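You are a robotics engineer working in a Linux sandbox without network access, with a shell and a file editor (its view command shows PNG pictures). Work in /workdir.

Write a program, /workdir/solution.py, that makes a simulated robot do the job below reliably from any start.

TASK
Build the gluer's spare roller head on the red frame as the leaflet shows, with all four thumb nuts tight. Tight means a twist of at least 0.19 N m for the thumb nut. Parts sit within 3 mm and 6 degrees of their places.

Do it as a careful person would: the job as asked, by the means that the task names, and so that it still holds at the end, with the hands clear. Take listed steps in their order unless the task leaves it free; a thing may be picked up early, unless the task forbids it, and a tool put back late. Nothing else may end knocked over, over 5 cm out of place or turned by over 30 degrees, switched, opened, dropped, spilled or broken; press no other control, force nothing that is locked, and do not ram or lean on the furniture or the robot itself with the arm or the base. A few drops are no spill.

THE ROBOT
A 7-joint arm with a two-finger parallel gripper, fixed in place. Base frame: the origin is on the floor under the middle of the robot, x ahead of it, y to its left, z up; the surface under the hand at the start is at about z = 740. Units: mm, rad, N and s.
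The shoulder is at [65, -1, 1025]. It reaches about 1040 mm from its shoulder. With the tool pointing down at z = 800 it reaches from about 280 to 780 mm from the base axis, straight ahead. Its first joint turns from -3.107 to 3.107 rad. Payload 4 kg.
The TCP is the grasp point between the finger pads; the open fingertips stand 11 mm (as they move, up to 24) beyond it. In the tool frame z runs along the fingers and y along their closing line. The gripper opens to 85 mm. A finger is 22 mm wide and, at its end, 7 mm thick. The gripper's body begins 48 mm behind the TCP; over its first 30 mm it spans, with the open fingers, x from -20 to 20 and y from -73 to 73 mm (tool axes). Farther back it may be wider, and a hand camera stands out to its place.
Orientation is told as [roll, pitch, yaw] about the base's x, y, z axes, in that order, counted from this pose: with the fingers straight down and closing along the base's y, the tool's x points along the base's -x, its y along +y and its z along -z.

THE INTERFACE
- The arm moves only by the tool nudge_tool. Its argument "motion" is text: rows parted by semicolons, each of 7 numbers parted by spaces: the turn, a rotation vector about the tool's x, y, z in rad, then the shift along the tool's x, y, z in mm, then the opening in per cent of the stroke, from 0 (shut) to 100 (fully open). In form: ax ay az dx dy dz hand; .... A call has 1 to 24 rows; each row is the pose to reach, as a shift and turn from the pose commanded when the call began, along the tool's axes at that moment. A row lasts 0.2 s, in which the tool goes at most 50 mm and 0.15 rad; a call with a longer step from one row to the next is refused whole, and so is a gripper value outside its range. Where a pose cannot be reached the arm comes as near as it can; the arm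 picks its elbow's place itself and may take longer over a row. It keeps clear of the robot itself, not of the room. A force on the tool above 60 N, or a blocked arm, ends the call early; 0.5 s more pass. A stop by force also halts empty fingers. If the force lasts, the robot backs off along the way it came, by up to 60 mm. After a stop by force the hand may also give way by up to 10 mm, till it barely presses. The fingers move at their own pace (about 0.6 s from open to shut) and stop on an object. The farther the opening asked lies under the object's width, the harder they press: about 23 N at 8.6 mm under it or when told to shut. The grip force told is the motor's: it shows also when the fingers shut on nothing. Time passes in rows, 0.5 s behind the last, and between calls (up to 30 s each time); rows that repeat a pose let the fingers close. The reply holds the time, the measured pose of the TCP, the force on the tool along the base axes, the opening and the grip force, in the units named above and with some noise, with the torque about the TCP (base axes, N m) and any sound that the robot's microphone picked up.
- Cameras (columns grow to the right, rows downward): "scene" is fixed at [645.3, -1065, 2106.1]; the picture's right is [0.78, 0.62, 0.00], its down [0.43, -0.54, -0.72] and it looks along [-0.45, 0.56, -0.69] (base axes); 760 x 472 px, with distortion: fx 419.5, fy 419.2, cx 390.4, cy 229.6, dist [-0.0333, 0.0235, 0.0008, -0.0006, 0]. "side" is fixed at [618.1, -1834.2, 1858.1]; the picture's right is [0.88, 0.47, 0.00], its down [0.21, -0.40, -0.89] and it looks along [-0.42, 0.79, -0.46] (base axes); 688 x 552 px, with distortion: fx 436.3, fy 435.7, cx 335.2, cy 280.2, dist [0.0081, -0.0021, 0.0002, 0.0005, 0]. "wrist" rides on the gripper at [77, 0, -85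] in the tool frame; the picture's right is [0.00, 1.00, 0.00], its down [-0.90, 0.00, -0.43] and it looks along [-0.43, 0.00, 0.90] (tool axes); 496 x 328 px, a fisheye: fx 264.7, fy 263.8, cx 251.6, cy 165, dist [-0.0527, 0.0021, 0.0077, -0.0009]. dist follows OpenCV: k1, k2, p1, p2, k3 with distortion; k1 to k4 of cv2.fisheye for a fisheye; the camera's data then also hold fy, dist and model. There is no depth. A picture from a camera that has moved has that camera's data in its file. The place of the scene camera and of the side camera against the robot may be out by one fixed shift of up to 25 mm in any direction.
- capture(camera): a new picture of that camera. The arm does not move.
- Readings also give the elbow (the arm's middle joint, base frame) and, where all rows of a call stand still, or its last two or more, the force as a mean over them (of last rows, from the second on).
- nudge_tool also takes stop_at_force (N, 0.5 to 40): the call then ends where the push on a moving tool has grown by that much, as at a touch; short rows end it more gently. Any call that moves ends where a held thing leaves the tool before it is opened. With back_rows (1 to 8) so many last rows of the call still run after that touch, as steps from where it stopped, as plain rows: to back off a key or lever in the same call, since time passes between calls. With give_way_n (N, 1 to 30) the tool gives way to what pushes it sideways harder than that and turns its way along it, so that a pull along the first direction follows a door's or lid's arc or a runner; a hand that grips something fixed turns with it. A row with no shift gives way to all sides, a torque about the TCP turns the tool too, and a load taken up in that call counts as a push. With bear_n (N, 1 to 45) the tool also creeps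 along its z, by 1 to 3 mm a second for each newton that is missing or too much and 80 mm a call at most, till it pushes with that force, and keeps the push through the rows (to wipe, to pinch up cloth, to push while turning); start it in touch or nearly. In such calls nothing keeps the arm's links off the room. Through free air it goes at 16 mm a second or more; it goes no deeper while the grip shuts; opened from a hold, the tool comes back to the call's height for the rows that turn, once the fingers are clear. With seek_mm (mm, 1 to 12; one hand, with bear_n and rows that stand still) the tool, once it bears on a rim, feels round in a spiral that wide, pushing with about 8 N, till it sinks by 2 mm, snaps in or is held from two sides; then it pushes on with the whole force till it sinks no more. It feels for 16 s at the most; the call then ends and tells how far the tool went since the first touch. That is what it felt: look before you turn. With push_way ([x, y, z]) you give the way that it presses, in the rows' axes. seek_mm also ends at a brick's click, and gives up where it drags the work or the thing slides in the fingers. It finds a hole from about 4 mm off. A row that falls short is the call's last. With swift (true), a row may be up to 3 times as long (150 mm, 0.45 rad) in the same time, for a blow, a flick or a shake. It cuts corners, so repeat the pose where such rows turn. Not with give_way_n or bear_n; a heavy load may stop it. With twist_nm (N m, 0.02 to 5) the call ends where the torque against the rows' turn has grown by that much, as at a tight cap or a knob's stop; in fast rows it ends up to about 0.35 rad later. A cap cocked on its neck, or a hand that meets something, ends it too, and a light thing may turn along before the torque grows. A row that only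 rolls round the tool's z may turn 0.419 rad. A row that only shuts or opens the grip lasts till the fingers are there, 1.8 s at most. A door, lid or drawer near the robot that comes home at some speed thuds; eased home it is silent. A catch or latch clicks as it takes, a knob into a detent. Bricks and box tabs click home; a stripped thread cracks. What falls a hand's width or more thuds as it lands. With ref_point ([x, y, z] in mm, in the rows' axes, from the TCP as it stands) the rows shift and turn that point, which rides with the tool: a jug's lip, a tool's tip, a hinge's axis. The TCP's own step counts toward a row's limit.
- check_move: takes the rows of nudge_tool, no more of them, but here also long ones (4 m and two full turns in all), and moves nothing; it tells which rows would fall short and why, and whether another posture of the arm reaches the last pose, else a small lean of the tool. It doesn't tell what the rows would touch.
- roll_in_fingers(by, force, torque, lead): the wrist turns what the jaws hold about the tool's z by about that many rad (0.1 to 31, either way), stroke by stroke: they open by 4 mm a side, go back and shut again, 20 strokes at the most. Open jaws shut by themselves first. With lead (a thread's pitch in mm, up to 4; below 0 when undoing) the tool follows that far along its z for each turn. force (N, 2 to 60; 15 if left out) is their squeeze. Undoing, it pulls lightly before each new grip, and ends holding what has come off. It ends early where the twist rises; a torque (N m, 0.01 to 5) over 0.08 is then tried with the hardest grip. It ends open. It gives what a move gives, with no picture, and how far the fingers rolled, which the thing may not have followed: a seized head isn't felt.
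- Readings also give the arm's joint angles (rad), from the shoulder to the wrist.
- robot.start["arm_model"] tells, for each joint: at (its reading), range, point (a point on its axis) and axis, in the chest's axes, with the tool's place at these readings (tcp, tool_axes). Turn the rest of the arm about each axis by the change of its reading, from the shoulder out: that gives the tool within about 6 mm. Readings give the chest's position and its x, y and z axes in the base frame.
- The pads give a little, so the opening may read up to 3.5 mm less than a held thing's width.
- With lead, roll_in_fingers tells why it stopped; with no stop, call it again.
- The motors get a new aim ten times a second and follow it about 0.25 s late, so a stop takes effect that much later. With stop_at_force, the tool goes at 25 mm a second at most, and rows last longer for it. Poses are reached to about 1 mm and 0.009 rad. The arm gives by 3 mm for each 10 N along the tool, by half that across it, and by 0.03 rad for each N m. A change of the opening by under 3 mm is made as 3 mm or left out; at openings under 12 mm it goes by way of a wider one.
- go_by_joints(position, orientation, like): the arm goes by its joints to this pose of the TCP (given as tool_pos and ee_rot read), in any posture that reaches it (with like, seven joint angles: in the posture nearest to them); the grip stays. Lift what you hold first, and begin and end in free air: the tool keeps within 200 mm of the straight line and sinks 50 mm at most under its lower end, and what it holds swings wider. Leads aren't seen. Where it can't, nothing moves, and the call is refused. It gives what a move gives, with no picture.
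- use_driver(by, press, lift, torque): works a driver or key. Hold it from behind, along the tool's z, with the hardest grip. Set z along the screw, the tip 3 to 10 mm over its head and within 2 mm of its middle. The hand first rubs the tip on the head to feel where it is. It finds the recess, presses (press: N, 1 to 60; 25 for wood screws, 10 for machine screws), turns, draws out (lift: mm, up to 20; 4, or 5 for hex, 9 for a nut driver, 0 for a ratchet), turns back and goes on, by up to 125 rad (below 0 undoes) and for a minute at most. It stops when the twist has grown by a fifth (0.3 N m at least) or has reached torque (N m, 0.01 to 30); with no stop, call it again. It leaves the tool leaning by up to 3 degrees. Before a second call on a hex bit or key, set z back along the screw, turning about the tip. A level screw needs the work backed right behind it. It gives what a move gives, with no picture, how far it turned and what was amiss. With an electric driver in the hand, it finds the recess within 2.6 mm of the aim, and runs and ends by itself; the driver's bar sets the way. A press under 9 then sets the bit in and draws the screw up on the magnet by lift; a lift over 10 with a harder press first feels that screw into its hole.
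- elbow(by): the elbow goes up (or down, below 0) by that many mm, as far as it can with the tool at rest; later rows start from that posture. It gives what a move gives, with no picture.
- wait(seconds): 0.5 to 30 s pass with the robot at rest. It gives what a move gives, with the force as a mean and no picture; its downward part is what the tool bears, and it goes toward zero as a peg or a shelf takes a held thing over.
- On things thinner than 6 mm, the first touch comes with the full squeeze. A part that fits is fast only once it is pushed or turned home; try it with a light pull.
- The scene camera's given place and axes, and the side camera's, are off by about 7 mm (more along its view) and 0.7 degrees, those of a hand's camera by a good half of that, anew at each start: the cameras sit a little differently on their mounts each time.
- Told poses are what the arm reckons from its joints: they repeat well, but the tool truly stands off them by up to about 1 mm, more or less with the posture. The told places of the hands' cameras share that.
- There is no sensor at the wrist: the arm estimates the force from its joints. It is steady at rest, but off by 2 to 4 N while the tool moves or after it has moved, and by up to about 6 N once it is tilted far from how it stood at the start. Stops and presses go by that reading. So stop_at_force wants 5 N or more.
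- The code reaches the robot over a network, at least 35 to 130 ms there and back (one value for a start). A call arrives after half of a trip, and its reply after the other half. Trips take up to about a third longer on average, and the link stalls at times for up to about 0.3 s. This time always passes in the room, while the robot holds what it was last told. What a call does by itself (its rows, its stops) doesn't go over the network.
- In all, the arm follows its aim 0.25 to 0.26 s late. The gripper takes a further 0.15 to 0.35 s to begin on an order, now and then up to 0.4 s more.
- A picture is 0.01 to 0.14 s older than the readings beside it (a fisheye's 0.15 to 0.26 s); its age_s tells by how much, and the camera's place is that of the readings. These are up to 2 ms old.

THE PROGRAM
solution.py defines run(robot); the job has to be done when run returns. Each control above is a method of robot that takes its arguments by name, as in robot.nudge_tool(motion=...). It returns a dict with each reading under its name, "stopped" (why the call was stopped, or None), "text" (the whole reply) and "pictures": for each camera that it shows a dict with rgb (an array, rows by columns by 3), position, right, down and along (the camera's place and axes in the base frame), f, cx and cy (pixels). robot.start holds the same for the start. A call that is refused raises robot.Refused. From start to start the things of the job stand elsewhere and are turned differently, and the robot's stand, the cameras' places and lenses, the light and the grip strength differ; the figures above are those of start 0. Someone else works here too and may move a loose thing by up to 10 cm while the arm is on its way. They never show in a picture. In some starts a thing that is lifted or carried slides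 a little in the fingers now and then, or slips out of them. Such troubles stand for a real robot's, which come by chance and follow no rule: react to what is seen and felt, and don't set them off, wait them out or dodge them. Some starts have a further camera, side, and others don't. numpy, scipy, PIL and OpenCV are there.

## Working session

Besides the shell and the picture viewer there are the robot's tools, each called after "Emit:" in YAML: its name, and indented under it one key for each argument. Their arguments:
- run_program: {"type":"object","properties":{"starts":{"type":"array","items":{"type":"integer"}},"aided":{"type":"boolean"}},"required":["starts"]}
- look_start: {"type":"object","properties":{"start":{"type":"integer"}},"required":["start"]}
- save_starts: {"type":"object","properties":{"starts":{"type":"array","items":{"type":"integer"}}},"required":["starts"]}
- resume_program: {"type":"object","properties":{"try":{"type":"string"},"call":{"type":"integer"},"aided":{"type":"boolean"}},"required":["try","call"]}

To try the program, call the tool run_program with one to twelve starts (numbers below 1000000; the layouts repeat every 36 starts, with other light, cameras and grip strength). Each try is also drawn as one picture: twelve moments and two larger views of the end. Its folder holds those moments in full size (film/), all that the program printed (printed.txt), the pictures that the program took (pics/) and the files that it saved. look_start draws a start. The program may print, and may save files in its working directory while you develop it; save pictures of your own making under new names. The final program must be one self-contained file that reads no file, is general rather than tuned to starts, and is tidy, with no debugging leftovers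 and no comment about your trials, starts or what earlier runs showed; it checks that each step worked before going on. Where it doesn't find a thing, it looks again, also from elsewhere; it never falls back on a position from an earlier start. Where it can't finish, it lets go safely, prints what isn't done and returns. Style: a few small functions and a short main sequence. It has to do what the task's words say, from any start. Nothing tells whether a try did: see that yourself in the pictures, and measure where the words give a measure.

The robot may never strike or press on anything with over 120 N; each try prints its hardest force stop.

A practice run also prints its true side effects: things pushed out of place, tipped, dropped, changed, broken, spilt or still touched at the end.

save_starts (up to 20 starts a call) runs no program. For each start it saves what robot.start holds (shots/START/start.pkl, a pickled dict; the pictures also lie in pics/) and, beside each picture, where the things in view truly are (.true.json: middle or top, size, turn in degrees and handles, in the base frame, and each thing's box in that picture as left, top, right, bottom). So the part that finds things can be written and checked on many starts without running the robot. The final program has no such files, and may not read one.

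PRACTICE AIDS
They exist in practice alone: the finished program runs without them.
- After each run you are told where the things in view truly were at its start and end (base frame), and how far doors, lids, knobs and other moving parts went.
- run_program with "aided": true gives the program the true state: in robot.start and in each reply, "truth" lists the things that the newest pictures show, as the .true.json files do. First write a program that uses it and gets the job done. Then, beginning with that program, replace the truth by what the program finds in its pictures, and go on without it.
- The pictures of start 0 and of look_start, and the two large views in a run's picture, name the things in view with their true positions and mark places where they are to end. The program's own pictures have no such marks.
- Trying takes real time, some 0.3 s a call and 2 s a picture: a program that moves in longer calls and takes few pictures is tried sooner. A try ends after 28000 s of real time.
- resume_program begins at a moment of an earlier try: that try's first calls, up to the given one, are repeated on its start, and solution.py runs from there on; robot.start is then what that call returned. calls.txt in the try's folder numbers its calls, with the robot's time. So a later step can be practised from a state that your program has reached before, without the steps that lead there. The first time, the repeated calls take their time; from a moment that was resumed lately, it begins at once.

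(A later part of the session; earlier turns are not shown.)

```bash
cd /workdir && cat src/7_work.py
```

```text
# ---------------------------------------------------------------- handling the parts

STEADY = np.array([2, 0.8, 0.02, 1e-4, 1e-4, 1e-4])  # how sure a held part's pose is, in the tool's axes
SLID = np.array([5, 0.8, 5, 0.01, 0.3, 0.003])
PROBES = ((1, 0), (-1, 0), (0, 1), (0, -1), (2, 0), (-2, 0), (1, 1), (-1, 1), (-1, -1), (1, -1),
          (0, 2), (0, -2), (3, 0), (-3, 0))
TWIST = 0.3      # N m, with a margin over the 0.19 that counts as tight
AROUND_NUT = 34  # the opening that leaves a nut free


class Grip:
    """A part in the fingers, from taking it to letting it go."""

    def __init__(self, arm, bench, part, hold):
        self.arm, self.bench, self.part, self.pinch = arm, bench, part, hold.grasp.pinch
        self.name, self.held = part.kind.name, inv(hold.grasp.tool)  # the part's pose in the tool's axes
        self.taken, self.in_sight = self.held, True

    def holds(self):
        width = self.pinch.width
        if self.pinch.sense < 0:  # spread fingers bend, so their opening tells nothing
            return self.arm.opening > width and self.in_sight
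        return self.arm.opening == 0 and width - min(4, width / 2) < self.arm.width < width + 3.5

    def check(self):
        if not self.holds():
            self.bench.parts.remove(self.part)
            raise Trouble(f'the {self.name} is not in the fingers')

    def take(self, hold):
        arm = self.arm
        arm.travel(hold.tool @ pose(-Z * APPROACH), Relief(self.bench, 25), hold.opening)
        short = arm.feel(hold.tool, 3)
        if short < 4:
            arm.glide(hold.tool @ pose(-Z * (short + 0.5) * (short > 1.5)))
            miss = inv(arm.tool) @ hold.tool
            self.taken = self.held = pose(miss[:3, 3] * (1, 0, 1), turn_of(miss) * Y) @ self.held
            arm.grip(0 if self.pinch.sense > 0 else self.pinch.width + 6)
        if DEBUG: DEBUG('grip', short, arm.width, arm.reply['gripper_force'])
        if not self.holds():
            self.let_go(hold)
            raise Trouble(f'the fingers got no grip on the {self.name}')
        stuck = arm.feel(pose(Z * 30) @ arm.aim, 6, 18) > 15
        self.check()
        if stuck:
            self.let_go(hold)
            raise Trouble(f'the {self.name} is stuck')

    def let_go(self, hold):
        self.part.pose = self.arm.tool @ self.held if self.holds() else self.part.pose
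        self.arm.grip(hold.opening)
        self.arm.feel(self.arm.aim @ pose(-Z * APPROACH), 8, 15)

    def carry(self, tool):
        try:
            self.arm.travel(tool, Relief(self.bench, 25, self.part), load=apply(self.held, self.part.kind.shape.edges))
        finally:
            self.part.pose = self.arm.tool @ self.held
            self.check()

    def look(self):
        """Takes a picture and finds in it how the part sits in the fingers."""
        view, kind = self.arm.photograph(), self.part.kind
        pads = view.tool @ pose(Z * (fingertip(self.pinch.width) - 5))
        poses = [pads @ pose(turn=Y * swing) @ inv(pads) @ view.tool @ self.held for swing in np.arange(-8, 9) * 0.08]
        shifts = lattice(np.arange(-14, 15), (0,), np.arange(-3, 13)) * 1.5 @ view.tool[:3, :3].T
        steady = best_of(kind, [fit(kind.shape, view.tool @ held, [view], STEADY, axes=view.tool)
                                for held in (self.held, self.taken)], [view])
        slid = best_of(kind, [fit(kind.shape, T, [view], SLID, axes=view.tool)
                              for T in [steady.pose, *search(kind, [view], poses, shifts)]], [view])
        apart = norm(apply(slid.pose, kind.shape.edges) - apply(steady.pose, kind.shape.edges), axis=1).max()
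        margin = min(0.06 + 0.4 * norm(turn_of(inv(steady.pose) @ slid.pose)), 0.2) if apart > 3 else 0.15
        best = slid if slid.worth > steady.worth + margin * steady.length else steady
        self.part.pose, self.in_sight = best.pose, min(best.edges, best.fill) > 0.25
        if DEBUG: DEBUG('hand', self.part, view, self.held, steady, slid)
        self.check()
        self.held = inv(view.tool) @ self.part.pose
        return view

    def headroom(self, T):
        """How far above a pose the part has to stay, for the gripper to clear the things around it."""
        tool = T @ inv(self.held)
        rise = -Relief(self.bench, -1, self.part).gap(apply(tool, sweep(self.pinch.width, self.pinch.width)))
        if DEBUG: DEBUG('headroom', rise) if rise > 0 else None
        return max(rise, 0) if strain(tool) < np.inf else np.inf

    def put_down(self, hold):
        """Sets the part down true if the gripper has room for that, and else as it hangs."""
        self.carry(pose(Z * 25) @ hold.tool)
        self.look()
        rise = self.headroom(hold.pose)
        self.arm.feel(pose(Z * rise) @ hold.pose @ inv(self.held) if rise < 3 else hold.tool, 2, 6)
        self.let_go(hold)

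    def put_back(self, hold):
        """Sets the part down where it was taken or, failing that, where it is."""
        try:
            self.carry(pose(Z * 40) @ hold.tool)
        finally:
            if self.holds():
                self.arm.feel(pose(Z * (hold.tool - self.arm.aim)[2, 3]) @ self.arm.aim, 2, 6)
                self.let_go(hold)

    def insert(self, hold, seat):
        """Brings the part over its guides, aims it by sight and lowers it."""
        arm, bench, kind = self.arm, self.bench, self.part.kind
        place = inv(bench.frame) @ hold.pose
        rise = apply(place, kind.shape.middle)[2] - kind.shape.middle[2] - seat[2]
        high, low = STUD_TOP + 6 - kind.shape.bottom(place), max(kind.entry + 4 - seat[2] - rise, 3)

        def tool(height):
            return bench.frame @ pose(Z * height) @ place @ inv(self.held)
        self.carry(tool(high))
        try:
            for height in (high, low, low):
                for _ in range(3):
                    arm.feel(tool(height), 10, 10)
                    if not bench.follow_frame([self.look()]):
                        raise Trouble('the frame is not where it was')
                    lowest = self.headroom(bench.frame @ place)
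                    if lowest > max(kind.slide - rise, 2):
                        raise Trouble(f'the {self.name} has shifted too far in the fingers')
                    if height > low or norm((arm.tool - tool(height))[:3, 3]) < 2:
                        break
                arm.glide(tool(height))
                if height == low:
                    arm.settle(tool(low))
                    if self.lower(tool(lowest)):
                        return
            raise Trouble(f'the {self.name} does not go into its place')
        except Trouble:
            if self.holds() and arm.feel(pose(Z * (tool(high) - arm.aim)[2, 3]) @ arm.aim, 5, 15) > 8:
                self.let_go(hold)
            raise

    def lower(self, goal):
        """Lowers the part, slowly where its guides take it and at the end, and feels for the way where it catches."""
        arm = self.arm
        for _ in range(3):
            inside = (arm.tool - goal)[2, 3] - 10
            for level, speed in [(inside, 1), (4, 4)] * int(inside > 6) + [(0, 1)]:
                if arm.feel(pose(Z * level) @ goal, speed, 6) > 2:
                    break
            if DEBUG: DEBUG('lowered', (arm.tool - goal)[2, 3], self.part.pose[2, 3] - (goal @ self.held)[2, 3])
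            self.check()
            if (arm.tool - goal)[2, 3] < (9 if self.part.kind is TROUGH else 3):  # the trough is eased in afterwards
                return True
            aim = self.way_in(goal)
            if aim is None:
                arm.glide(pose(Z * (arm.tool - goal)[2, 3]) @ goal)
                return (arm.tool - goal)[2, 3] < 5
            goal = aim
        return False

    def way_in(self, goal):
        """Tries a little to each side of where the part has caught: the goal shifted to where it sinks, or None."""
        arm, across, first = self.arm, goal[:3, 1] * (1, 1, 0), self.arm.tool[2, 3]
        for sideways, inward in PROBES:
            aim, caught = pose(sideways * np.cross(across, Z) + inward * across) @ goal, (arm.tool - goal)[2, 3]
            arm.follow([pose(Z * 3.5) @ arm.aim, pose(Z * (caught + 3.5)) @ aim, pose(Z * (caught + 1.5)) @ aim])
            arm.feel(pose(Z * (caught - 4.5)) @ aim, 0.7, 9)
            if DEBUG: DEBUG('probe', sideways, inward, caught, (arm.tool - goal)[2, 3], arm.reply['wrist_force'])
            self.check()
            if arm.tool[2, 3] < first - 2.8:
                return aim
        return None


def on_nut(bench, seat, height, yaw):
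    """The tool pose for turning a nut that stands so high above its seat."""
    return pose(apply(bench.frame, seat + Z * (height + 6 + fingertip(NUT.pinches[0].width))), Z * yaw) @ DOWN


def roll(arm, bench, seat, height, by, **options):
    """Rolls a nut in the fingers until something ends that; tells how far, and what ended it."""
    turned = 0
    while turned < abs(by):
        yaw = np.arctan2(arm.tool[1, 1], arm.tool[0, 1]) - np.pi / 2
        arm.glide(on_nut(bench, seat, 1 if turned else height, yaw))  # the tool creeps as it rolls
        reply = arm.call('roll_in_fingers', by=31 * np.sign(by), lead=np.sign(by), force=15, **options)
        turned += max(abs(reply.get('fingers rolled', 0)), 5)
        if DEBUG: DEBUG('roll', reply['text'].split('fingers rolled')[-1], arm.tool[2, 3], reply['joint angles'][6])
        if reply['stopped']:
            break
    return turned, reply['stopped'] or ''


def tighten(arm, bench, seat, height=THREAD):
    """Screws down the nut that sits on a stud between the fingers; one that binds early or never is undone again."""
    arm.grip(AROUND_NUT)
    turned, end = roll(arm, bench, seat, height, 70, torque=TWIST)
    if 'torque asked for' in end and turned > 2 * np.pi * (height - 2):
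        return True
    if 'torque asked for' in end or not end:
        roll(arm, bench, seat, 1, -55)
    return False


def seat_error(bench, part, seat):
    """How far a part stands from a seat and how far it is turned from it."""
    kind, T = part.kind, bench.frame @ pose(seat)
    turns = (turn_of(inv(T @ alias) @ part.pose) * (np.arange(3) != kind.round_about) for alias in aliases(kind))
    return part.middle - apply(T, kind.shape.middle), min(map(norm, turns))


def is_seated(bench, part, seat):
    shift, turn = seat_error(bench, part, seat)
    if DEBUG: DEBUG('check', bench, part, shift, turn)
    return norm(shift[:2]) < 2.4 and -4 < shift[2] < 1.6 and turn < (0.04 if part.kind.large else 0.09)


def find_at_seat(bench, part, seat, views):
    """Finds the pose of a part that should be at a seat; tells whether the views show it."""
    kind, others, T = part.kind, bench.things(part), bench.frame @ pose(seat)
    raised = [T @ pose(Z * 4, tilt) for tilt in (0 * X, 0.1 * X, -0.1 * X, 0.05 * Y, -0.05 * Y)]
    fits = [fit(kind.shape, guess, views, FREE, others, (6, 4, 3, 2, 1.5, 1.5)) for guess in (T, part.pose, *raised)]
    best = level_if_likely(kind, best_of(kind, fits, views, others), views, others)
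    part.pose = best.pose
    if DEBUG: DEBUG('found', part, best, views)
    return best.edges > 0.3


def is_near(bench, part, seat):
    shift, turn = seat_error(bench, part, seat)
    return norm(shift) < 20 and turn < 0.3


def ease_in(arm, bench, part, seat, excess):
    """Slides the trough off the lugs it has caught on: toward its low side, where the other lugs stop it."""
    home, grasp = bench.frame @ pose(seat), grasps(TROUGH)[0]
    now = min((inv(home) @ part.pose @ alias for alias in aliases(TROUGH)), key=lambda T: norm(turn_of(T)))
    walls, slope = apply(now, Z * 20) - Z * 19, now[:2, 2]
    start = home @ pose(walls, Z * turn_of(now)[2])
    goal = home @ pose((*(20 * slope + excess * (slope / (0.03, 0.07)).clip(-1, 1)), walls[2]))
    tool = min((alias @ grasp.tool for alias in aliases(TROUGH)), key=lambda tool: strain(goal @ tool))
    if DEBUG: DEBUG('ease', walls, slope * 100, np.degrees(turn_of(now)[2]), (inv(home) @ goal)[:3, 3])
    arm.travel(pose(Z * 45) @ start @ tool, Relief(bench, 25), 10)
    if arm.feel(start @ tool, 5) < 3:
        arm.grip(grasp.pinch.width + 6)
        arm.glide(goal @ tool, 4)
        if DEBUG: DEBUG('eased', (inv(goal) @ arm.tool @ inv(tool))[:3, 3], arm.reply['wrist_force'], arm.width)
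        arm.grip(10)
    arm.feel(pose(Z * 45) @ arm.aim, 8, 15)


def confirm(arm, bench, part, seat):
    """Tells whether a part that was left at a seat sits in it, or could be eased into it."""
    for excess in (1.8, 2.1, 2.4, 2.7, 3, 3, None):
        views = look_at(arm, bench, apply(bench.frame, seat + part.kind.shape.middle), 200, 0.4, 2, part)
        if not (bench.follow_frame(views) and find_at_seat(bench, part, seat, views)):
            return False
        if is_seated(bench, part, seat):
            return True
        if part.kind is not TROUGH or not excess or not is_near(bench, part, seat):
            return False
        ease_in(arm, bench, part, seat, excess)


def finish(arm, bench, part, seat):
    """Tells whether a part is at its seat already, and could be brought home from there."""
    if part.kind is not NUT:
        return is_near(bench, part, seat) and confirm(arm, bench, part, seat)
    shift, turn = seat_error(bench, part, seat)
    if norm(shift[:2]) > 3 or shift[2] > THREAD + 2 or turn > 0.15:
        return False
    tool = min((on_nut(bench, seat, max(shift[2], 1), yaw) for yaw in around(12)), key=strain)
    arm.travel(pose(Z * 45) @ tool, Relief(bench, 25), AROUND_NUT)
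    tight = arm.feel(tool, 3) < 4 and tighten(arm, bench, seat, max(shift[2], 1))
    arm.feel(pose(Z * 45) @ arm.aim, 8, 15)
    return tight


def inspect(arm, bench, part):
    """Finds a loose part's pose from close by."""
    views, before = [], Part(part.kind, part.pose)
    for least in (0.5, 0.38):
        views += look_at(arm, bench, part.middle, 230 if part.kind.large else 175, 0.5, 3, part, views)
        merit = bench.pinpoint(part, views) if views else 0
        if DEBUG: DEBUG('inspect', part, merit, views)
        if merit > least:
            return
        if merit < 0.2:
            break
    bench.parts.remove(part)
    bench.mistaken.append(before)
    part.pose = before.pose
    raise Trouble(f'the {part.kind.name} is not where it was')


def square_up(bench, part, seat):
    """A part that has caught in its guides is taken as it went in: square to the frame."""
    shift, turn = seat_error(bench, part, seat)
    if norm(shift[:2]) < 4 and turn < 0.15:
        part.pose = bench.frame @ pose(seat + Z * shift[2])


def deliver(arm, bench, part, start, end, seat):
    """Carries a part to a seat or, without one, to another place on the bench; tells whether it is seated."""
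    grip = Grip(arm, bench, part, start)
    try:
        grip.take(start)
        if not seat:
            return grip.put_down(end)
        grip.insert(end, seat)
    except Trouble:
        bench.failed.append(start.tool)
        if grip.holds():
            grip.put_back(start)
        elif seat and part not in bench.parts and norm(seat_error(bench, part, seat)[0][:2]) < 15:
            bench.parts.append(part)  # it slipped right over its seat, and may well have dropped into it
            part.pose = bench.frame @ pose(seat)
            return part.kind is not NUT and confirm(arm, bench, part, seat)
        raise
    if part.kind is NUT:
        part.pose = arm.tool @ grip.held
        tight, end.opening = tighten(arm, bench, seat), AROUND_NUT
        grip.let_go(end)
        return tight
    grip.let_go(end)
    return confirm(arm, bench, part, seat)


def move(arm, bench, part, seat=None):
    """One go at a loose part: builds it in, or puts it down where it is easier to take or out of the way."""
    inspect(arm, bench, part)
    if not (seat and finish(arm, bench, part, seat)):
        if seat:
            square_up(bench, part, seat)
        way = plan(bench, part, seat)
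        if not way:
            return False
        start, end, final = way
        if DEBUG: DEBUG('plan', part, start, end, final)
        if not deliver(arm, bench, part, start, end, final and seat):
            return True
    part.pose, part.seat = bench.frame @ pose(seat), seat
    if DEBUG: DEBUG('built', bench)
    return True


def gap_between(one, other):
    a, b = (apply(part.pose, part.kind.shape.edges[::5]) for part in (one, other))
    return norm(a[:, None] - b, axis=2).min()


def make_room(arm, bench, part):
    """Moves one of a part's neighbours out of the way; tells whether it could."""
    gaps = {other: gap_between(part, other) for other in bench.parts if other.seat is None and other is not part}
    return any(move(arm, bench, other) for other in sorted(gaps, key=gaps.get) if gaps[other] < 45)


def build_in(arm, bench, kind, seat):
    """Keeps at one seat until a part sits in it."""
    part, trouble, setbacks, unsure = Part(FRAME, bench.frame), f'no {kind.name} is to be seen', 0, False
    for _ in range(20):
        ours = [one for one in bench.parts if one.kind is kind and one.seat is None]
        ours.sort(key=lambda one: norm(one.middle - apply(bench.frame, seat)))
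        try:
            if unsure or not ours:
                setbacks, unsure = setbacks + (not unsure), False
                look_again(arm, bench, kind, part.middle)
            elif not any(move(arm, bench, part := one, seat) for one in ours):
                trouble = f'there is no way to take hold of the {kind.name}'
                setbacks += not make_room(arm, bench, ours[0])
        except Trouble as error:
            if DEBUG: DEBUG('TROUBLE', str(error))
            trouble, unsure = error, True
        if part.seat == seat:
            return
        if setbacks > 3:
            break
    raise Trouble(trouble)


# ---------------------------------------------------------------- the frame

REACH = 688                            # from the shoulder, for a tool that points straight down
OUTERMOST = (*NUT.seats, (0, 74, 71))  # where it has to, in the frame's axes: at the nuts and the comb's flange


def farthest(frame, seats):
    return norm((apply(frame, seats) - SHOULDER)[:, :2], axis=1).max()


def slide_frame(arm, bench, goal, height, yaw, width):
    """Pinches one of the frame's towers at this height, slides the frame to a pose and finds it anew."""
    grips = [pose(place, Z * (yaw + half)) @ DOWN for place in towers(height + fingertip(width)) for half in (0, np.pi)]
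    grip = min(grips, key=lambda grip: strain(pose(Z * 45) @ bench.frame @ grip) + strain(goal @ grip))
    arm.travel(pose(Z * 45) @ bench.frame @ grip, Relief(bench, 25), width + 12)
    if arm.feel(bench.frame @ grip, 4) < 3:
        arm.grip(0)
        if abs(arm.width - width) < 3:
            arm.glide(goal @ grip, 4, stop_at_force=40)
            if DEBUG: DEBUG('slid', arm.reply['wrist_force'], arm.reply['stopped'], arm.width)
            bench.shift_frame(standing(arm.tool @ inv(grip)))
        arm.grip(width + 12)
    arm.feel(pose(Z * 45) @ arm.tool, 8, 15)
    if not bench.follow_frame(look_at_frame(arm, bench)):
        raise Trouble('the frame is not where it should be')
    if DEBUG: DEBUG('frame now', (bench.frame - goal)[:3, 3], np.degrees(turn_of(inv(goal) @ bench.frame)[2]), farthest(bench.frame, OUTERMOST))


def nearer(bench, seats):
    """A pose for the frame that has the seats within reach, and free mat on the way there."""
    taken = (bench.ground > TABLE) + 3.0 * bench.footprint(bench.loose(), 6) + 0.3 * (bench.area == 0)

    def effort(goal):
        corners = np.vstack([apply(T, lattice((-117, 117), (-82, 82), (0,))) for T in (bench.frame, goal)])
        swept = filled(taken, [hull((corners[:, :2] - bench.corner) / CELL - 0.5)])
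        return norm((goal - bench.frame)[:3, 3]) + (swept * taken).sum()
    goals = [pose(shift) @ bench.frame for shift in lattice(*[np.arange(-150, 151, 6)] * 2, (0,))]
    return min((goal for goal in goals if 10 < REACH - farthest(goal, seats) < 22), key=effort)


def bring_within_reach(arm, bench, seats):
    """Slides the frame nearer if the seats are too far off."""
    for _ in range(3):
        if farthest(bench.frame, seats) < REACH:
            return
        bench.home = bench.frame if bench.home is None else bench.home
        bench.bare |= bench.footprint(bench.things()[:1], 6) > 0
        slide_frame(arm, bench, nearer(bench, seats), 122, 0, 70)


def put_frame_back(arm, bench):
    for _ in range(4):
        away = np.eye(4) if bench.home is None else inv(bench.home) @ bench.frame
        if norm(away[:3, 3]) < 30 and norm(turn_of(away)) < 0.3:
            return
        slide_frame(arm, bench, bench.home, 144.5, np.pi / 2, 18)
    raise Trouble('the frame is not back in its place')


def look_over(arm, bench):
    """A last look at the parts that are still in plain sight."""
    views = look_at_frame(arm, bench)
    bench.follow_frame(views)
    for part in [part for part in bench.parts if part.kind in (COMB, PLATE, BAR, NUT)]:
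        others = bench.things(part)
        seen = judge(part.kind, fit(part.kind.shape, part.pose, views, FIXED, others), views, others)
        if DEBUG: DEBUG('last', part.kind.name, seen.edges, seen.length, (seen.pose - part.pose)[:3, 3])
        if seen.length > 200 and seen.edges < 0.2:
            raise Trouble(f'the {part.kind.name} is no longer in its place')


# ---------------------------------------------------------------- the job

def run(robot):
    arm, steps = Arm(robot), [(kind, seat) for kind in LEAFLET for seat in kind.seats]
    try:
        bench = survey(arm)
        if DEBUG: DEBUG('state', bench)
        while steps:
            kind, seat = steps[0]
            if kind in (TROUGH, SHORT):
                bring_within_reach(arm, bench, kind.seats if kind is TROUGH else OUTERMOST)
            build_in(arm, bench, kind, seat)
            del steps[0]
        put_frame_back(arm, bench)
        look_over(arm, bench)
        print('The roller head is built and its four nuts are tight.')
    except Trouble as trouble:
        print(f'Stopped: {trouble}. Not built in:', ', '.join(kind.name for kind, _ in steps) or 'nothing')
```

```bash
cd /workdir && cat src/4_arm.py src/5_look.py src/6_plan.py
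```

```text
# ---------------------------------------------------------------- the arm

UPPER_ARM, FOREARM, HAND = 420.8, 314.4, 309.5
LONGEST, SHORTEST = 729, 255  # from the shoulder to the wrist
DOWN = pose(turn=Y * np.pi)
OPEN = 85
SCATTER = np.diag([0.3] * 3 + [0.0025] * 3) ** 2  # of the poses at which the arm rests, about its aim


def posture(tools):
    """For tool poses, with the elbow up: the wrist's distance from the shoulder, its bend and its roll."""
    across, along = tools[..., :3, 1], tools[..., :3, 2]
    wrist = tools[..., :3, 3] - HAND * along - SHOULDER
    length, level = norm(wrist, axis=-1), norm(wrist[..., :2], axis=-1)
    corner = np.arccos(((length ** 2 + FOREARM ** 2 - UPPER_ARM ** 2) / (2 * length * FOREARM)).clip(-1, 1))
    pitch = (np.arctan2(wrist[..., 2], level) - corner)[..., None]
    outward = wrist * (1, 1, 0) / level[..., None]
    hinge = np.cross(np.cos(pitch) * outward + np.sin(pitch) * Z, along)
    bend = (hinge * np.cross(Z, outward)).sum(-1)
    return length, bend, np.arctan2((np.cross(hinge, across) * along).sum(-1), -(hinge * across).sum(-1))


def strain(tools):
    """How awkward tool poses are for the arm: infinite where it cannot take them."""
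    length, bend, roll = posture(tools)
    lean = np.arccos((-tools[..., 2, 2]).clip(-1, 1))
    possible = (length < LONGEST) & (length > SHORTEST) & (bend > 0.06) & (abs(roll) < 2.92) & (lean < 1.25)
    cost = lean ** 2 + 0.03 * abs(roll) + (length - 705).clip(0) / 100 + (0.3 - bend).clip(0)
    return np.where(possible, cost, np.inf)


def bearings(tool):
    """A tool pose as the wrist's azimuth and radius, the TCP's height, two leans and a twist."""
    wrist = tool[:3, 3] - HAND * tool[:3, 2] - SHOULDER
    azimuth = np.arctan2(wrist[1], wrist[0])
    tool = pose(turn=-Z * azimuth) @ tool
    axis = np.cross(-Z, tool[:3, 2])
    lean = axis / (norm(axis) + 1e-12) * angle(-Z, tool[:3, 2])
    level, roll = pose(turn=-lean) @ tool, posture(pose(turn=Z * azimuth) @ tool)[2]
    twist = roll + wrap(np.arctan2(level[1, 0], level[0, 0]) - roll)
    return np.array([azimuth, norm(wrist[:2]), tool[2, 3], *lean[:2], twist])


def orientation(azimuth, lean, twist):
    return pose(turn=Z * azimuth) @ pose(turn=(*lean, 0)) @ pose(turn=Z * (twist + np.pi)) @ DOWN


def tool_at(azimuth, radius, height, *turns):
    """The tool pose for such bearings, drawn in as far as the arm's reach requires."""
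    tool = orientation(azimuth, turns[:2], turns[2])
    rise = height - HAND * tool[2, 2] - SHOULDER[2]
    radius = min(radius, np.sqrt((LONGEST + 1) ** 2 - rise ** 2))
    return put_at(tool, SHOULDER + (radius * np.cos(azimuth), radius * np.sin(azimuth), rise) + HAND * tool[:3, 2])


def between(a, b, share):
    step = inv(a) @ b
    return a @ pose(step[:3, 3] * share, turn_of(step) * share)


def paced(way, speed):
    """Poses one row apart along way(0..1), starting and ending gently."""
    steps = [inv(way(t)) @ way(t + 0.1) for t in np.arange(10) / 10]
    rows = 10 * max(max(norm(step[:3, 3]) / speed, norm(turn_of(step)) / 0.13) for step in steps)
    ramp = np.minimum(np.arange(1, np.ceil(rows) + 4), 3)
    pace = np.minimum(ramp, ramp[::-1]) if rows > 1 else np.ones(1)
    return [way(t) for t in np.cumsum(pace) / pace.sum()]


class Arm:
    """The robot: `tool` is the measured pose, `aim` the commanded one, from which the rows of a move count."""

    def __init__(self, robot):
        self.robot, self.opening = robot, OPEN
        self.mount, self.gains = np.eye(4), None
        self.read(robot.start)

    def read(self, reply):
        self.reply, self.width = reply, min(max(reply['gripper_width'], 0), OPEN)
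        self.tool = pose(reply['tool_pos'], Rotation.from_euler('xyz', reply['ee_rot']).as_rotvec()) @ DOWN
        self.aim, self.doubt = self.tool, SCATTER
        return reply

    def reckon(self, aim, doubt, step):
        """Carries the aim through a move and refines it by the reading, as a Kalman filter does."""
        miss, back = inv(aim @ step) @ self.tool, inv(step)
        miss, carry = np.r_[miss[:3, 3], turn_of(miss)], np.kron(np.eye(2), back[:3, :3])
        carry[:3, 3:] = np.cross(back[:3, 3], back[:3, :3].T).T
        doubt = carry @ doubt @ carry.T + SCATTER / 100
        weight = inv(doubt + SCATTER)
        if DEBUG: DEBUG('reckon', miss, miss @ weight @ miss, norm((aim @ step - aim)[:2, 3]), np.diag(doubt) ** 0.5)
        if miss @ weight @ miss < 22:
            gain = doubt @ weight * (norm((aim @ step - aim)[:2, 3]) > 5)
            self.aim, self.doubt = aim @ step @ pose(*np.split(gain @ miss, 2)), doubt - gain @ doubt

    def call(self, control, **arguments):
        try:
            return self.read(getattr(self.robot, control)(**arguments))
        except self.robot.Refused as refusal:
            return {**self.reply, 'stopped': f'refused: {refusal}'}

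    def follow(self, tools, **options):
        """Runs through the poses; tells whether it did so without being stopped."""
        for first in range(0, len(tools), 24):
            aim, doubt = self.aim, self.doubt
            steps = inv(aim) @ np.array(tools[first:first + 24])
            rows = (np.r_[turn_of(step), step[:3, 3], self.opening / OPEN * 100] for step in steps)
            motion = '; '.join(' '.join(f'{value:.4f}' for value in row) for row in rows)
            if self.call('nudge_tool', motion=motion, **options)['stopped']:
                return False
            self.reckon(aim, doubt, steps[-1])
        return True

    def glide(self, goal, speed=20, **options):
        """Goes straight to a pose, at `speed` mm a row."""
        start = self.aim
        return self.follow(paced(lambda share: between(start, goal, share), speed), **options)

    def feel(self, goal, speed, force=7):
        """Goes straight to a pose unless something stops it; tells how far it fell short."""
        left = np.inf
        while not self.glide(goal, speed, stop_at_force=force):
            before, left = left, norm((self.tool - goal)[:3, 3])
            if left < 1.5 or left > before - 2:
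                break
            self.glide(between(self.aim, goal, -3 / left))
        return norm((self.tool - goal)[:3, 3])

    def settle(self, goal):
        """Goes to a pose as exactly as it can. The arm leaves out tiny steps, so each try comes in from above."""
        self.glide(goal)
        for _ in range(4):
            if norm((self.tool - goal)[:2, 3]) > 0.35:
                self.follow([pose(Z * 3) @ goal, goal])
        if DEBUG: DEBUG('settled', (self.tool - goal)[:3, 3], np.degrees(turn_of(inv(goal) @ self.tool)), np.diag(self.doubt)[0] ** 0.5)

    def grip(self, opening):
        self.opening = min(opening, OPEN)
        self.follow([self.aim] * 4)

    def unwind(self, goal):
        """Goes by the joints to a pose in free air, and into the posture that `posture` describes."""
        turn = Rotation.from_matrix((goal @ inv(DOWN))[:3, :3]).as_euler('xyz')
        self.call('go_by_joints', position=goal[:3, 3].tolist(), orientation=turn.tolist(),
                  like=[float(bearings(goal)[0]), 0.2, 0, 1.5, 0, 1.3, 0])
        if DEBUG: DEBUG('unwound', self.reply['stopped'], self.reply['joint angles'])

    def raise_elbow(self):
        """Far turns of the wrist leave the elbow aside, while `posture` counts on its being up."""
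        aside = pose(turn=Z * bearings(self.tool)[0])[:3, 1]
        for _ in range(2):
            if abs((self.reply['elbow'] - SHOULDER) @ aside) > 80:
                self.call('elbow', by=400)
                if DEBUG: DEBUG('elbow', (self.reply['elbow'] - SHOULDER) @ aside, self.reply['stopped'])

    def travel(self, goal, relief, opening=OPEN, load=None):
        """Goes up, across and down to a pose, clear of the relief; `load` is what it carries."""
        body = gripper(round(self.width)).skin[::5]
        body = np.vstack([body, gripper(round(opening)).skin[::5] if load is None else load])
        for _ in range(3 if load is None else 1):
            self.raise_elbow()
            a, b = bearings(self.aim), bearings(goal)
            b[0] = a[0] + wrap(b[0] - a[0])
            up, over = a.copy(), b.copy()
            for _ in range(2):
                level = 20 + max(at[2] - relief.gap(apply(tool_at(*at), body)) for at in np.linspace(up, over, 30))
                up[2], over[2] = max(up[2], level), max(over[2], level)
            rise, cross, sink = (paced(lambda share: tool_at(*(p + share * (q - p))), 40)
                                 for p, q in ((a, up), (up, over), (over, b)))
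            if up[2] == a[2] or self.follow(rise):
                self.opening = opening if load is None else self.opening
                if self.follow(cross + sink) and norm((self.tool - goal)[:3, 3]) < 15:
                    return self.glide(goal)
            if DEBUG: DEBUG('travel', self.reply['text'])
        raise Trouble('the arm did not get where it should')

    def photograph(self):
        self.follow([self.aim])
        picture = self.robot.capture(camera='wrist')['pictures']['wrist']
        if self.gains is None:
            self.gains = white_balance(picture)
        return View(picture, self.width, self.gains, self.mount)


class Relief:
    """The height of the bench and the things on it, each grown sideways by a margin."""

    def __init__(self, bench, margin, but=None):
        self.corner = bench.corner
        heights = cv2.resize(np.float32(bench.ground), (EXTENT, EXTENT), interpolation=cv2.INTER_NEAREST)
        for shape, T in bench.things(but):
            skin = apply(T, shape.skin)
            np.maximum.at(heights, self.cells(skin), np.float32(skin[:, 2]))
        if margin < 0:
            self.heights = cv2.erode(cv2.dilate(heights, disc(1)), disc(1 - margin))
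        else:
            self.heights = cv2.dilate(heights, disc(margin) if margin < 6 else np.ones((2 * margin,) * 2, np.uint8))

    def cells(self, points):
        return tuple((points[:, 1::-1] - self.corner[::-1]).astype(int).clip(0, EXTENT - 1).T)

    def gap(self, points):
        """How far the points stay above it."""
        return (points[:, 2] - self.heights[self.cells(points)]).min()


# ---------------------------------------------------------------- looking

VARIETY = np.random.default_rng(0)  # so that a second look is not the same as the first


def vantages(bench, target, distance, slant, count, others, taken):
    """Tool poses that show a point past the others: from different sides, about `slant` off the vertical."""
    relief, azimuth = Relief(bench, 15), np.arctan2(*(target - SHOULDER)[1::-1])
    sides = around(8) + VARIETY.uniform(-0.4, 0.4)
    leans = [(0, 0)] + [(r * np.cos(a), r * np.sin(a)) for r in (0.22, 0.45, 0.7, 0.95) for a in sides]
    sight = apply(CAMERA, (0, -0.1, 1)) - CAMERA[:3, 3]
    options = list(product(leans, np.linspace(-2.6, 2.6, 9), (1, 1.25, 1.6)))
    tools = np.array([pose(target) @ orientation(azimuth, lean, twist) @ pose(-CAMERA[:3, 3] - sight * distance * more)
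                      for lean, twist, more in options])
    lines = tools[:, :3, :3] @ sight / norm(sight)
    costs = 0.4 * strain(tools) + abs(np.arccos(-lines[:, 2]) - slant) + [more for _, _, more in options]
    costs[posture(tools)[0] > LONGEST - 8] = np.inf
    chosen, used = [], [(target - view.eye) / norm(target - view.eye) for view in taken]
    while len(chosen) < count:
        apart = np.arccos((lines @ np.reshape(used, (-1, 3)).T).clip(-1, 1)).min(1, initial=0.75)
        best = np.argmin(costs - 1.6 * apart)
        if costs[best] == np.inf:
            break
        costs[best], eye = np.inf, apply(tools[best], CAMERA[:3, 3])
        spot = target + lattice((-8, 8), (-8, 8), (4,))
        if (relief.gap(apply(tools[best], gripper(OPEN).skin)) > 12
                and not any(shape.hides(apply(inv(T), eye), apply(inv(T), spot)).sum() > 1 for shape, T in others)):
            chosen.append(tools[best])
            used.append(lines[best])
    return chosen


def look_at(arm, bench, target, distance, slant, count, part=None, taken=()):
    """Views of a place; if it is that of a part, from where nothing hides it."""
    tools = vantages(bench, target, distance, slant, count, bench.things(part, target), taken) if part else []
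    tools += vantages(bench, target, distance, slant, count - len(tools), (), taken) if len(tools) < 2 else []
    if not tools and count > 1:
        raise Trouble('there is no place to look from')
    views, relief = [], Relief(bench, 25)
    while tools:
        nearest = np.argmin([abs(bearings(tool)[5] - bearings(arm.tool)[5]) for tool in tools])
        arm.travel(tools.pop(nearest), relief)
        views.append(arm.photograph())
    return views


def overview(arm, azimuth):
    """A picture from high over the bench."""
    bench = Bench(arm.tool[:3, 3])
    bench.ground += 230
    arm.travel(tool_at(azimuth, 330, 1075, 0, -0.45, 0), Relief(bench, 1))
    return arm.photograph()


def spot_frame(bench, views):
    """The frame's pose where the views show the most red, or None."""
    red = cv2.GaussianBlur(bench.overhead(views, FRAME.colours, TABLE + 15, ()), (0, 0), 45 / CELL)
    if red.max() < 0.5:
        return None
    place = bench.cells.reshape(-1, 3)[red.argmax()] + Z * TABLE
    span = np.arange(-14, 15) * 3
    poses = search(FRAME, views, [pose(place, Z * yaw) for yaw in around(72)], lattice(span, span, (0,)), keep=4)
    best = best_of(FRAME, [fit(FRAME.shape, T, views, LEVEL, reaches=(6, 5, 4, 3)) for T in poses], views)
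    return standing(best.pose) if best.fill > 0.7 else None


def tour(arm, bench, spread=0.7):
    """Views of the boards, aimed this share of the way from their middles to their corners."""
    boards = sorted(bench.boards, key=lambda corners: norm(corners.mean(0) - arm.tool[:3, 3]))
    targets = [spread * corner + (1 - spread) * corners.mean(0) for corners in boards for corner in corners]
    return [view for target in targets for view in look_at(arm, bench, target, 290, 0.1, 1)]


def look_at_frame(arm, bench):
    return look_at(arm, bench, bench.frame[:3, 3] + Z * 60, 260, 0.3, 4)


def survey(arm):
    """Finds the frame, calibrates the camera on it, charts the bench and finds the parts."""
    views, start = [], bearings(arm.tool)[0]
    arm.unwind(tool_at(start, 400, 1075, 0, 0, 0))
    for azimuth in sorted(np.arange(-5, 6) * 0.4, key=lambda a: abs(a - 0.5 * start)):
        views = [overview(arm, azimuth), *views[:2]]
        frame = spot_frame(Bench(views[0].eye), views) if len(views) > 1 else None
        if frame is not None:
            break
    else:
        raise Trouble('the red frame is not to be seen')
    bench = Bench(frame[:3, 3])
    bench.frame = frame
    azimuth = np.arctan2(*(frame[:3, 3] - SHOULDER)[1::-1])
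    views += [overview(arm, azimuth + side) for side in (0.6, -0.6)]
    bench.chart(views)
    close = look_at_frame(arm, bench)
    bench.frame, arm.mount = calibrate(frame, views + close)
    bench.frame = best_of(FRAME, [bench.frame, bench.frame @ pose(turn=Z * np.pi)], close).pose
    views += close + tour(arm, bench)
    bench.frame, arm.mount = calibrate(bench.frame, views)
    bench.chart(views)
    bench.discover(views)
    bench.chart_rests()
    return bench


def look_again(arm, bench, kind, place):
    """Updates the loose parts: about a place, and farther afield while one of this kind is missing."""
    def complete(views, levels):
        bench.forget(views)
        bench.discover(views, levels)
        if DEBUG: DEBUG('again', bench, views)
        return not bench.missing(kind)
    low, high = np.arange(BOARD, 790, 7), np.arange(BOARD, 900, 7)
    views = look_at(arm, bench, np.r_[place[:2], BOARD], 280, 0.35, 3)
    if not complete(views, low):
        close = look_at_frame(arm, bench) + look_at(arm, bench, bench.frame[:3, 3] + Z * 70, 260, 0.8, 5)
        bench.follow_frame(close)
        if not complete(close, high):
            views += close + tour(arm, bench)
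            if not complete(views, low):
                complete(views + tour(arm, bench, 1.2), low)


# ---------------------------------------------------------------- choosing grasps

APPROACH = 25  # the last stretch to a grasp runs along the fingers


@dataclass(eq=False)
class Grasp:
    tool: np.ndarray  # in the part's axes
    pinch: Pinch
    cost: float


@dataclass(eq=False)
class Hold:
    """The gripper on a part, somewhere on the bench."""
    grasp: Grasp
    pose: np.ndarray
    opening: float  # with which the fingers come and go
    cost: float

    @property
    def tool(self):
        return self.pose @ self.grasp.tool


@lru_cache
def grasps(kind):
    found, skin = [], kind.shape.skin[::1 + len(kind.shape.skin) // 2000]
    swings = np.radians(np.arange(-70, 71, 10)) if kind.large else wrap(around(24))
    shifts = (0, 5, -5, 8, -8) if kind.large else (0, 5, -5)
    for pinch in kind.pinches:
        square = pose(pinch.middle, Z * np.pi / 2 * (1 - pinch.axis)) @ DOWN
        ways = product((0, np.pi), swings if pinch.sense > 0 else (0,), pinch.depths, shifts)
        for flip, swing, depth, shift in ways:
            tool = square @ pose(turn=Z * flip) @ pose(turn=Y * swing)
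            tool = tool @ pose((shift, 0, depth - fingertip(pinch.width)))
            if not gripper(round(pinch.width + 3 * pinch.sense)).contains(apply(inv(tool), skin), 0.5).any():
                cost = pinch.cost + 0.15 * pinch.depths.index(depth) + 0.06 * abs(shift) + 0.3 * abs(np.sin(2 * swing))
                found.append(Grasp(tool, pinch, cost))
    return found


@lru_cache
def aliases(kind):
    """The turns that leave a part looking the same."""
    middle, axes = pose(kind.shape.middle), np.eye(3)
    spins = [axes[0] * 0] if kind.round_about is None else around(24)[:, None] * axes[kind.round_about]
    halves = [axes[0] * 0] + [np.pi * axes[axis] for axis in kind.same_turned]
    return [middle @ pose(turn=spin) @ pose(turn=half) @ inv(middle) for spin, half in product(spins, halves)]


@lru_cache
def sweep(width, opening):
    """Points of the gripper as it comes in open and then shuts."""
    shut, wide = (np.vstack([skin[skin[:, 2] > -20], skin[::7]])
                  for skin in (gripper(round(w)).skin for w in (width, opening)))
    return np.vstack([shut, wide, wide[::3] - Z * APPROACH / 2, wide[::3] - Z * APPROACH])


class Stance:
    """A part at one place, and how the gripper can get at it there; `poses` are its variants with their costs."""

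    def __init__(self, kind, poses, reliefs, plays=(14, 7), ceiling=TABLE + 60, least_gap=1.0):
        self.grasps, self.reliefs, self.plays, self.least_gap, self.holds = grasps(kind), reliefs, plays, least_gap, {}
        self.poses = np.array([T @ alias for (T, _), alias in product(poses, aliases(kind))])
        self.tools = self.poses @ np.array([grasp.tool for grasp in self.grasps])[:, None]
        self.costs = strain(self.tools) + np.repeat([cost for _, cost in poses], len(aliases(kind)))
        lifted = np.array([pose(Z * (ceiling - kind.shape.bottom(T))) for T in self.poses]) @ self.tools
        self.costs[np.isinf(strain(lifted) + strain(self.tools @ pose(-Z * APPROACH)))] = np.inf

    def hold(self, index):
        """The easiest hold with one of the grasps."""
        if index not in self.holds:
            grasp, costs = self.grasps[index], self.costs[index]
            best = Hold(grasp, None, OPEN, np.inf)
            for option, play in product(np.argsort(costs), self.plays):
                if costs[option] >= best.cost:
                    break
                opening = min(grasp.pinch.width + play, OPEN) if grasp.pinch.sense > 0 else grasp.pinch.width - 14
                tool = self.tools[index, option]
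                points = sweep(grasp.pinch.width, opening)
                if all(self.reliefs[0].gap(apply(tool, some)) > self.least_gap for some in (points[::97], points)):
                    gaps = np.array([relief.gap(apply(tool, points)) for relief in self.reliefs])
                    tight = 2 * max(1 - gaps[0], 0) + 0.06 * (3 - gaps[1:]).clip(0, 4).sum()
                    cost = costs[option] + 0.2 * self.plays.index(play) + tight
                    best = min(best, Hold(grasp, self.poses[option], opening, cost), key=lambda hold: hold.cost)
            self.holds[index] = best
        return self.holds[index]


def transfer(start, end, limit=np.inf):
    """The cost and the two holds of the easiest way to carry a part from one stance to another."""
    bounds = start.costs.min(1) + end.costs.min(1) + [grasp.cost for grasp in start.grasps]
    best = (limit, None, None)
    for index in np.argsort(bounds):
        if bounds[index] >= best[0]:
            break
        if end.hold(index).cost < best[0]:
            cost = start.grasps[index].cost + start.hold(index).cost + end.hold(index).cost
            best = min(best, (cost, start.hold(index), end.hold(index)), key=lambda way: way[0])
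    return best


def seated(kind, frame, seat, reliefs):
    """The stance at a seat, or as little above it as lets the gripper in."""
    rises = [THREAD] if kind is NUT else np.arange(0, kind.slide + 1, 2)
    poses = [(frame @ pose(seat + Z * rise), 0.1 * rise) for rise in rises]
    stance = Stance(kind, poses, reliefs, (8, 3.5), TABLE + STUD_TOP + 8)
    if not kind.large:  # from a slant the towers would hide it
        stance.costs[stance.tools[..., 2, 2] > -np.cos(0.04 if kind is NUT else 0.3)] = np.inf
    return stance


def lying(part, reliefs, failed):
    """The stance where a part lies. The light comb may be pinched askew: it swings true as the fingers shut."""
    kind, flange = part.kind, pose(part.kind.pinches[0].middle)

    def askew(rolls, spins):
        return [(part.pose @ flange @ pose(turn=X * roll) @ pose(turn=Z * spin) @ inv(flange), 5 * np.hypot(roll, spin))
                for roll, spin in np.radians(lattice(rolls, spins))]
    stance = Stance(kind, askew(range(-20, 21, 5) if kind is COMB else [0], [0]), reliefs, least_gap=-1.5)
    if kind is COMB and not transfer(stance, stance)[1]:
        stance = Stance(kind, askew((-15, 0, 15), range(-70, 71, 5)), reliefs, (70,))
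        stance.costs[[grasp.pinch is not kind.pinches[0] for grasp in stance.grasps]] = np.inf
    for tool in failed:
        shifted = norm((stance.tools - tool)[..., :3, 3], axis=-1)
        turned = norm(np.cross(stance.tools[..., :3, 1], tool[:3, 1]), axis=-1)
        stance.costs += np.exp(-shifted / 6 - 2 * turned)
    return stance


def resting(bench, part, tilt, away=0):
    """Poses for putting a part down on level, bare places, upright or on its side, at least `away` from where it is."""
    shape, room, poses = part.kind.shape, 0, []
    free = cv2.medianBlur(np.uint8(bench.bare), 5) * (1 - bench.footprint(bench.things(part), 6))
    for level in (TABLE, BOARD):
        room += CELL * cv2.distanceTransform(free * (bench.ground == level), cv2.DIST_L2, 5)
    distance = norm(bench.cells - part.middle * (1, 1, 0), axis=2)
    effort = abs(norm(bench.cells[..., :2] - SHOULDER[:2], axis=2) - 540) / 8 + distance / 40
    for yaw in around(1 if part.kind.round_about == 2 and not tilt else 24 if part.kind.large else 12):
        T = pose(turn=Z * yaw) @ pose(turn=Y * tilt) @ pose(-shape.middle)
        clear = cv2.erode(room, filled(np.zeros((73, 73)), [hull(apply(T, shape.edges)[:, :2] / CELL + 36)]))
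        score = np.where((clear > 6) & (distance >= away), clear.clip(0, 45) - effort, -np.inf)
        for _ in range(3):
            cell = np.unravel_index(score.argmax(), score.shape)
            if score[cell] > -np.inf:
                place = bench.cells[cell] + Z * (bench.ground[cell] - shape.bottom(T))
                poses.append((pose(place) @ T, (45 - score[cell]) / 100))
                score[norm(bench.cells - bench.cells[cell], axis=2) < 80] = -np.inf
    return poses


def plan(bench, part, seat=None):
    """Two holds for carrying a part, and whether that takes it to its seat or only to a handier pose."""
    kind, reliefs = part.kind, [Relief(bench, margin, part) for margin in (0, 2, 4)]
    start = lying(part, reliefs, bench.failed)
    end = seat and seated(kind, bench.frame, seat, reliefs)
    cost, *holds = transfer(start, end) if seat else (np.inf, None, None)
    best = (cost - 2, *holds, True)
    away = 0 if seat else 150
    upright = resting(bench, part, 0, away) if best[0] > 0 else []
    for T, cost in upright:
        stop = Stance(kind, [(T, cost)], reliefs)
        best = detour(best, start, stop, transfer(stop, end or stop)[0])
    if best[1] is None and upright and not kind.large:
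        righted = Stance(kind, upright, reliefs)
        for T, cost in resting(bench, part, np.pi / 2, away):
            stop = Stance(kind, [(T, cost)], reliefs)
            best = detour(best, start, stop, transfer(stop, righted)[0])
    return best[1] and best[1:]


def detour(best, start, stop, onward):
    """The better of a plan and the way by a stop, from which it costs so much onward."""
    if onward < best[0]:
        cost, *holds = transfer(start, stop, best[0] - onward)
        if holds[0]:
            return (cost + onward, *holds, False)
    return best
```

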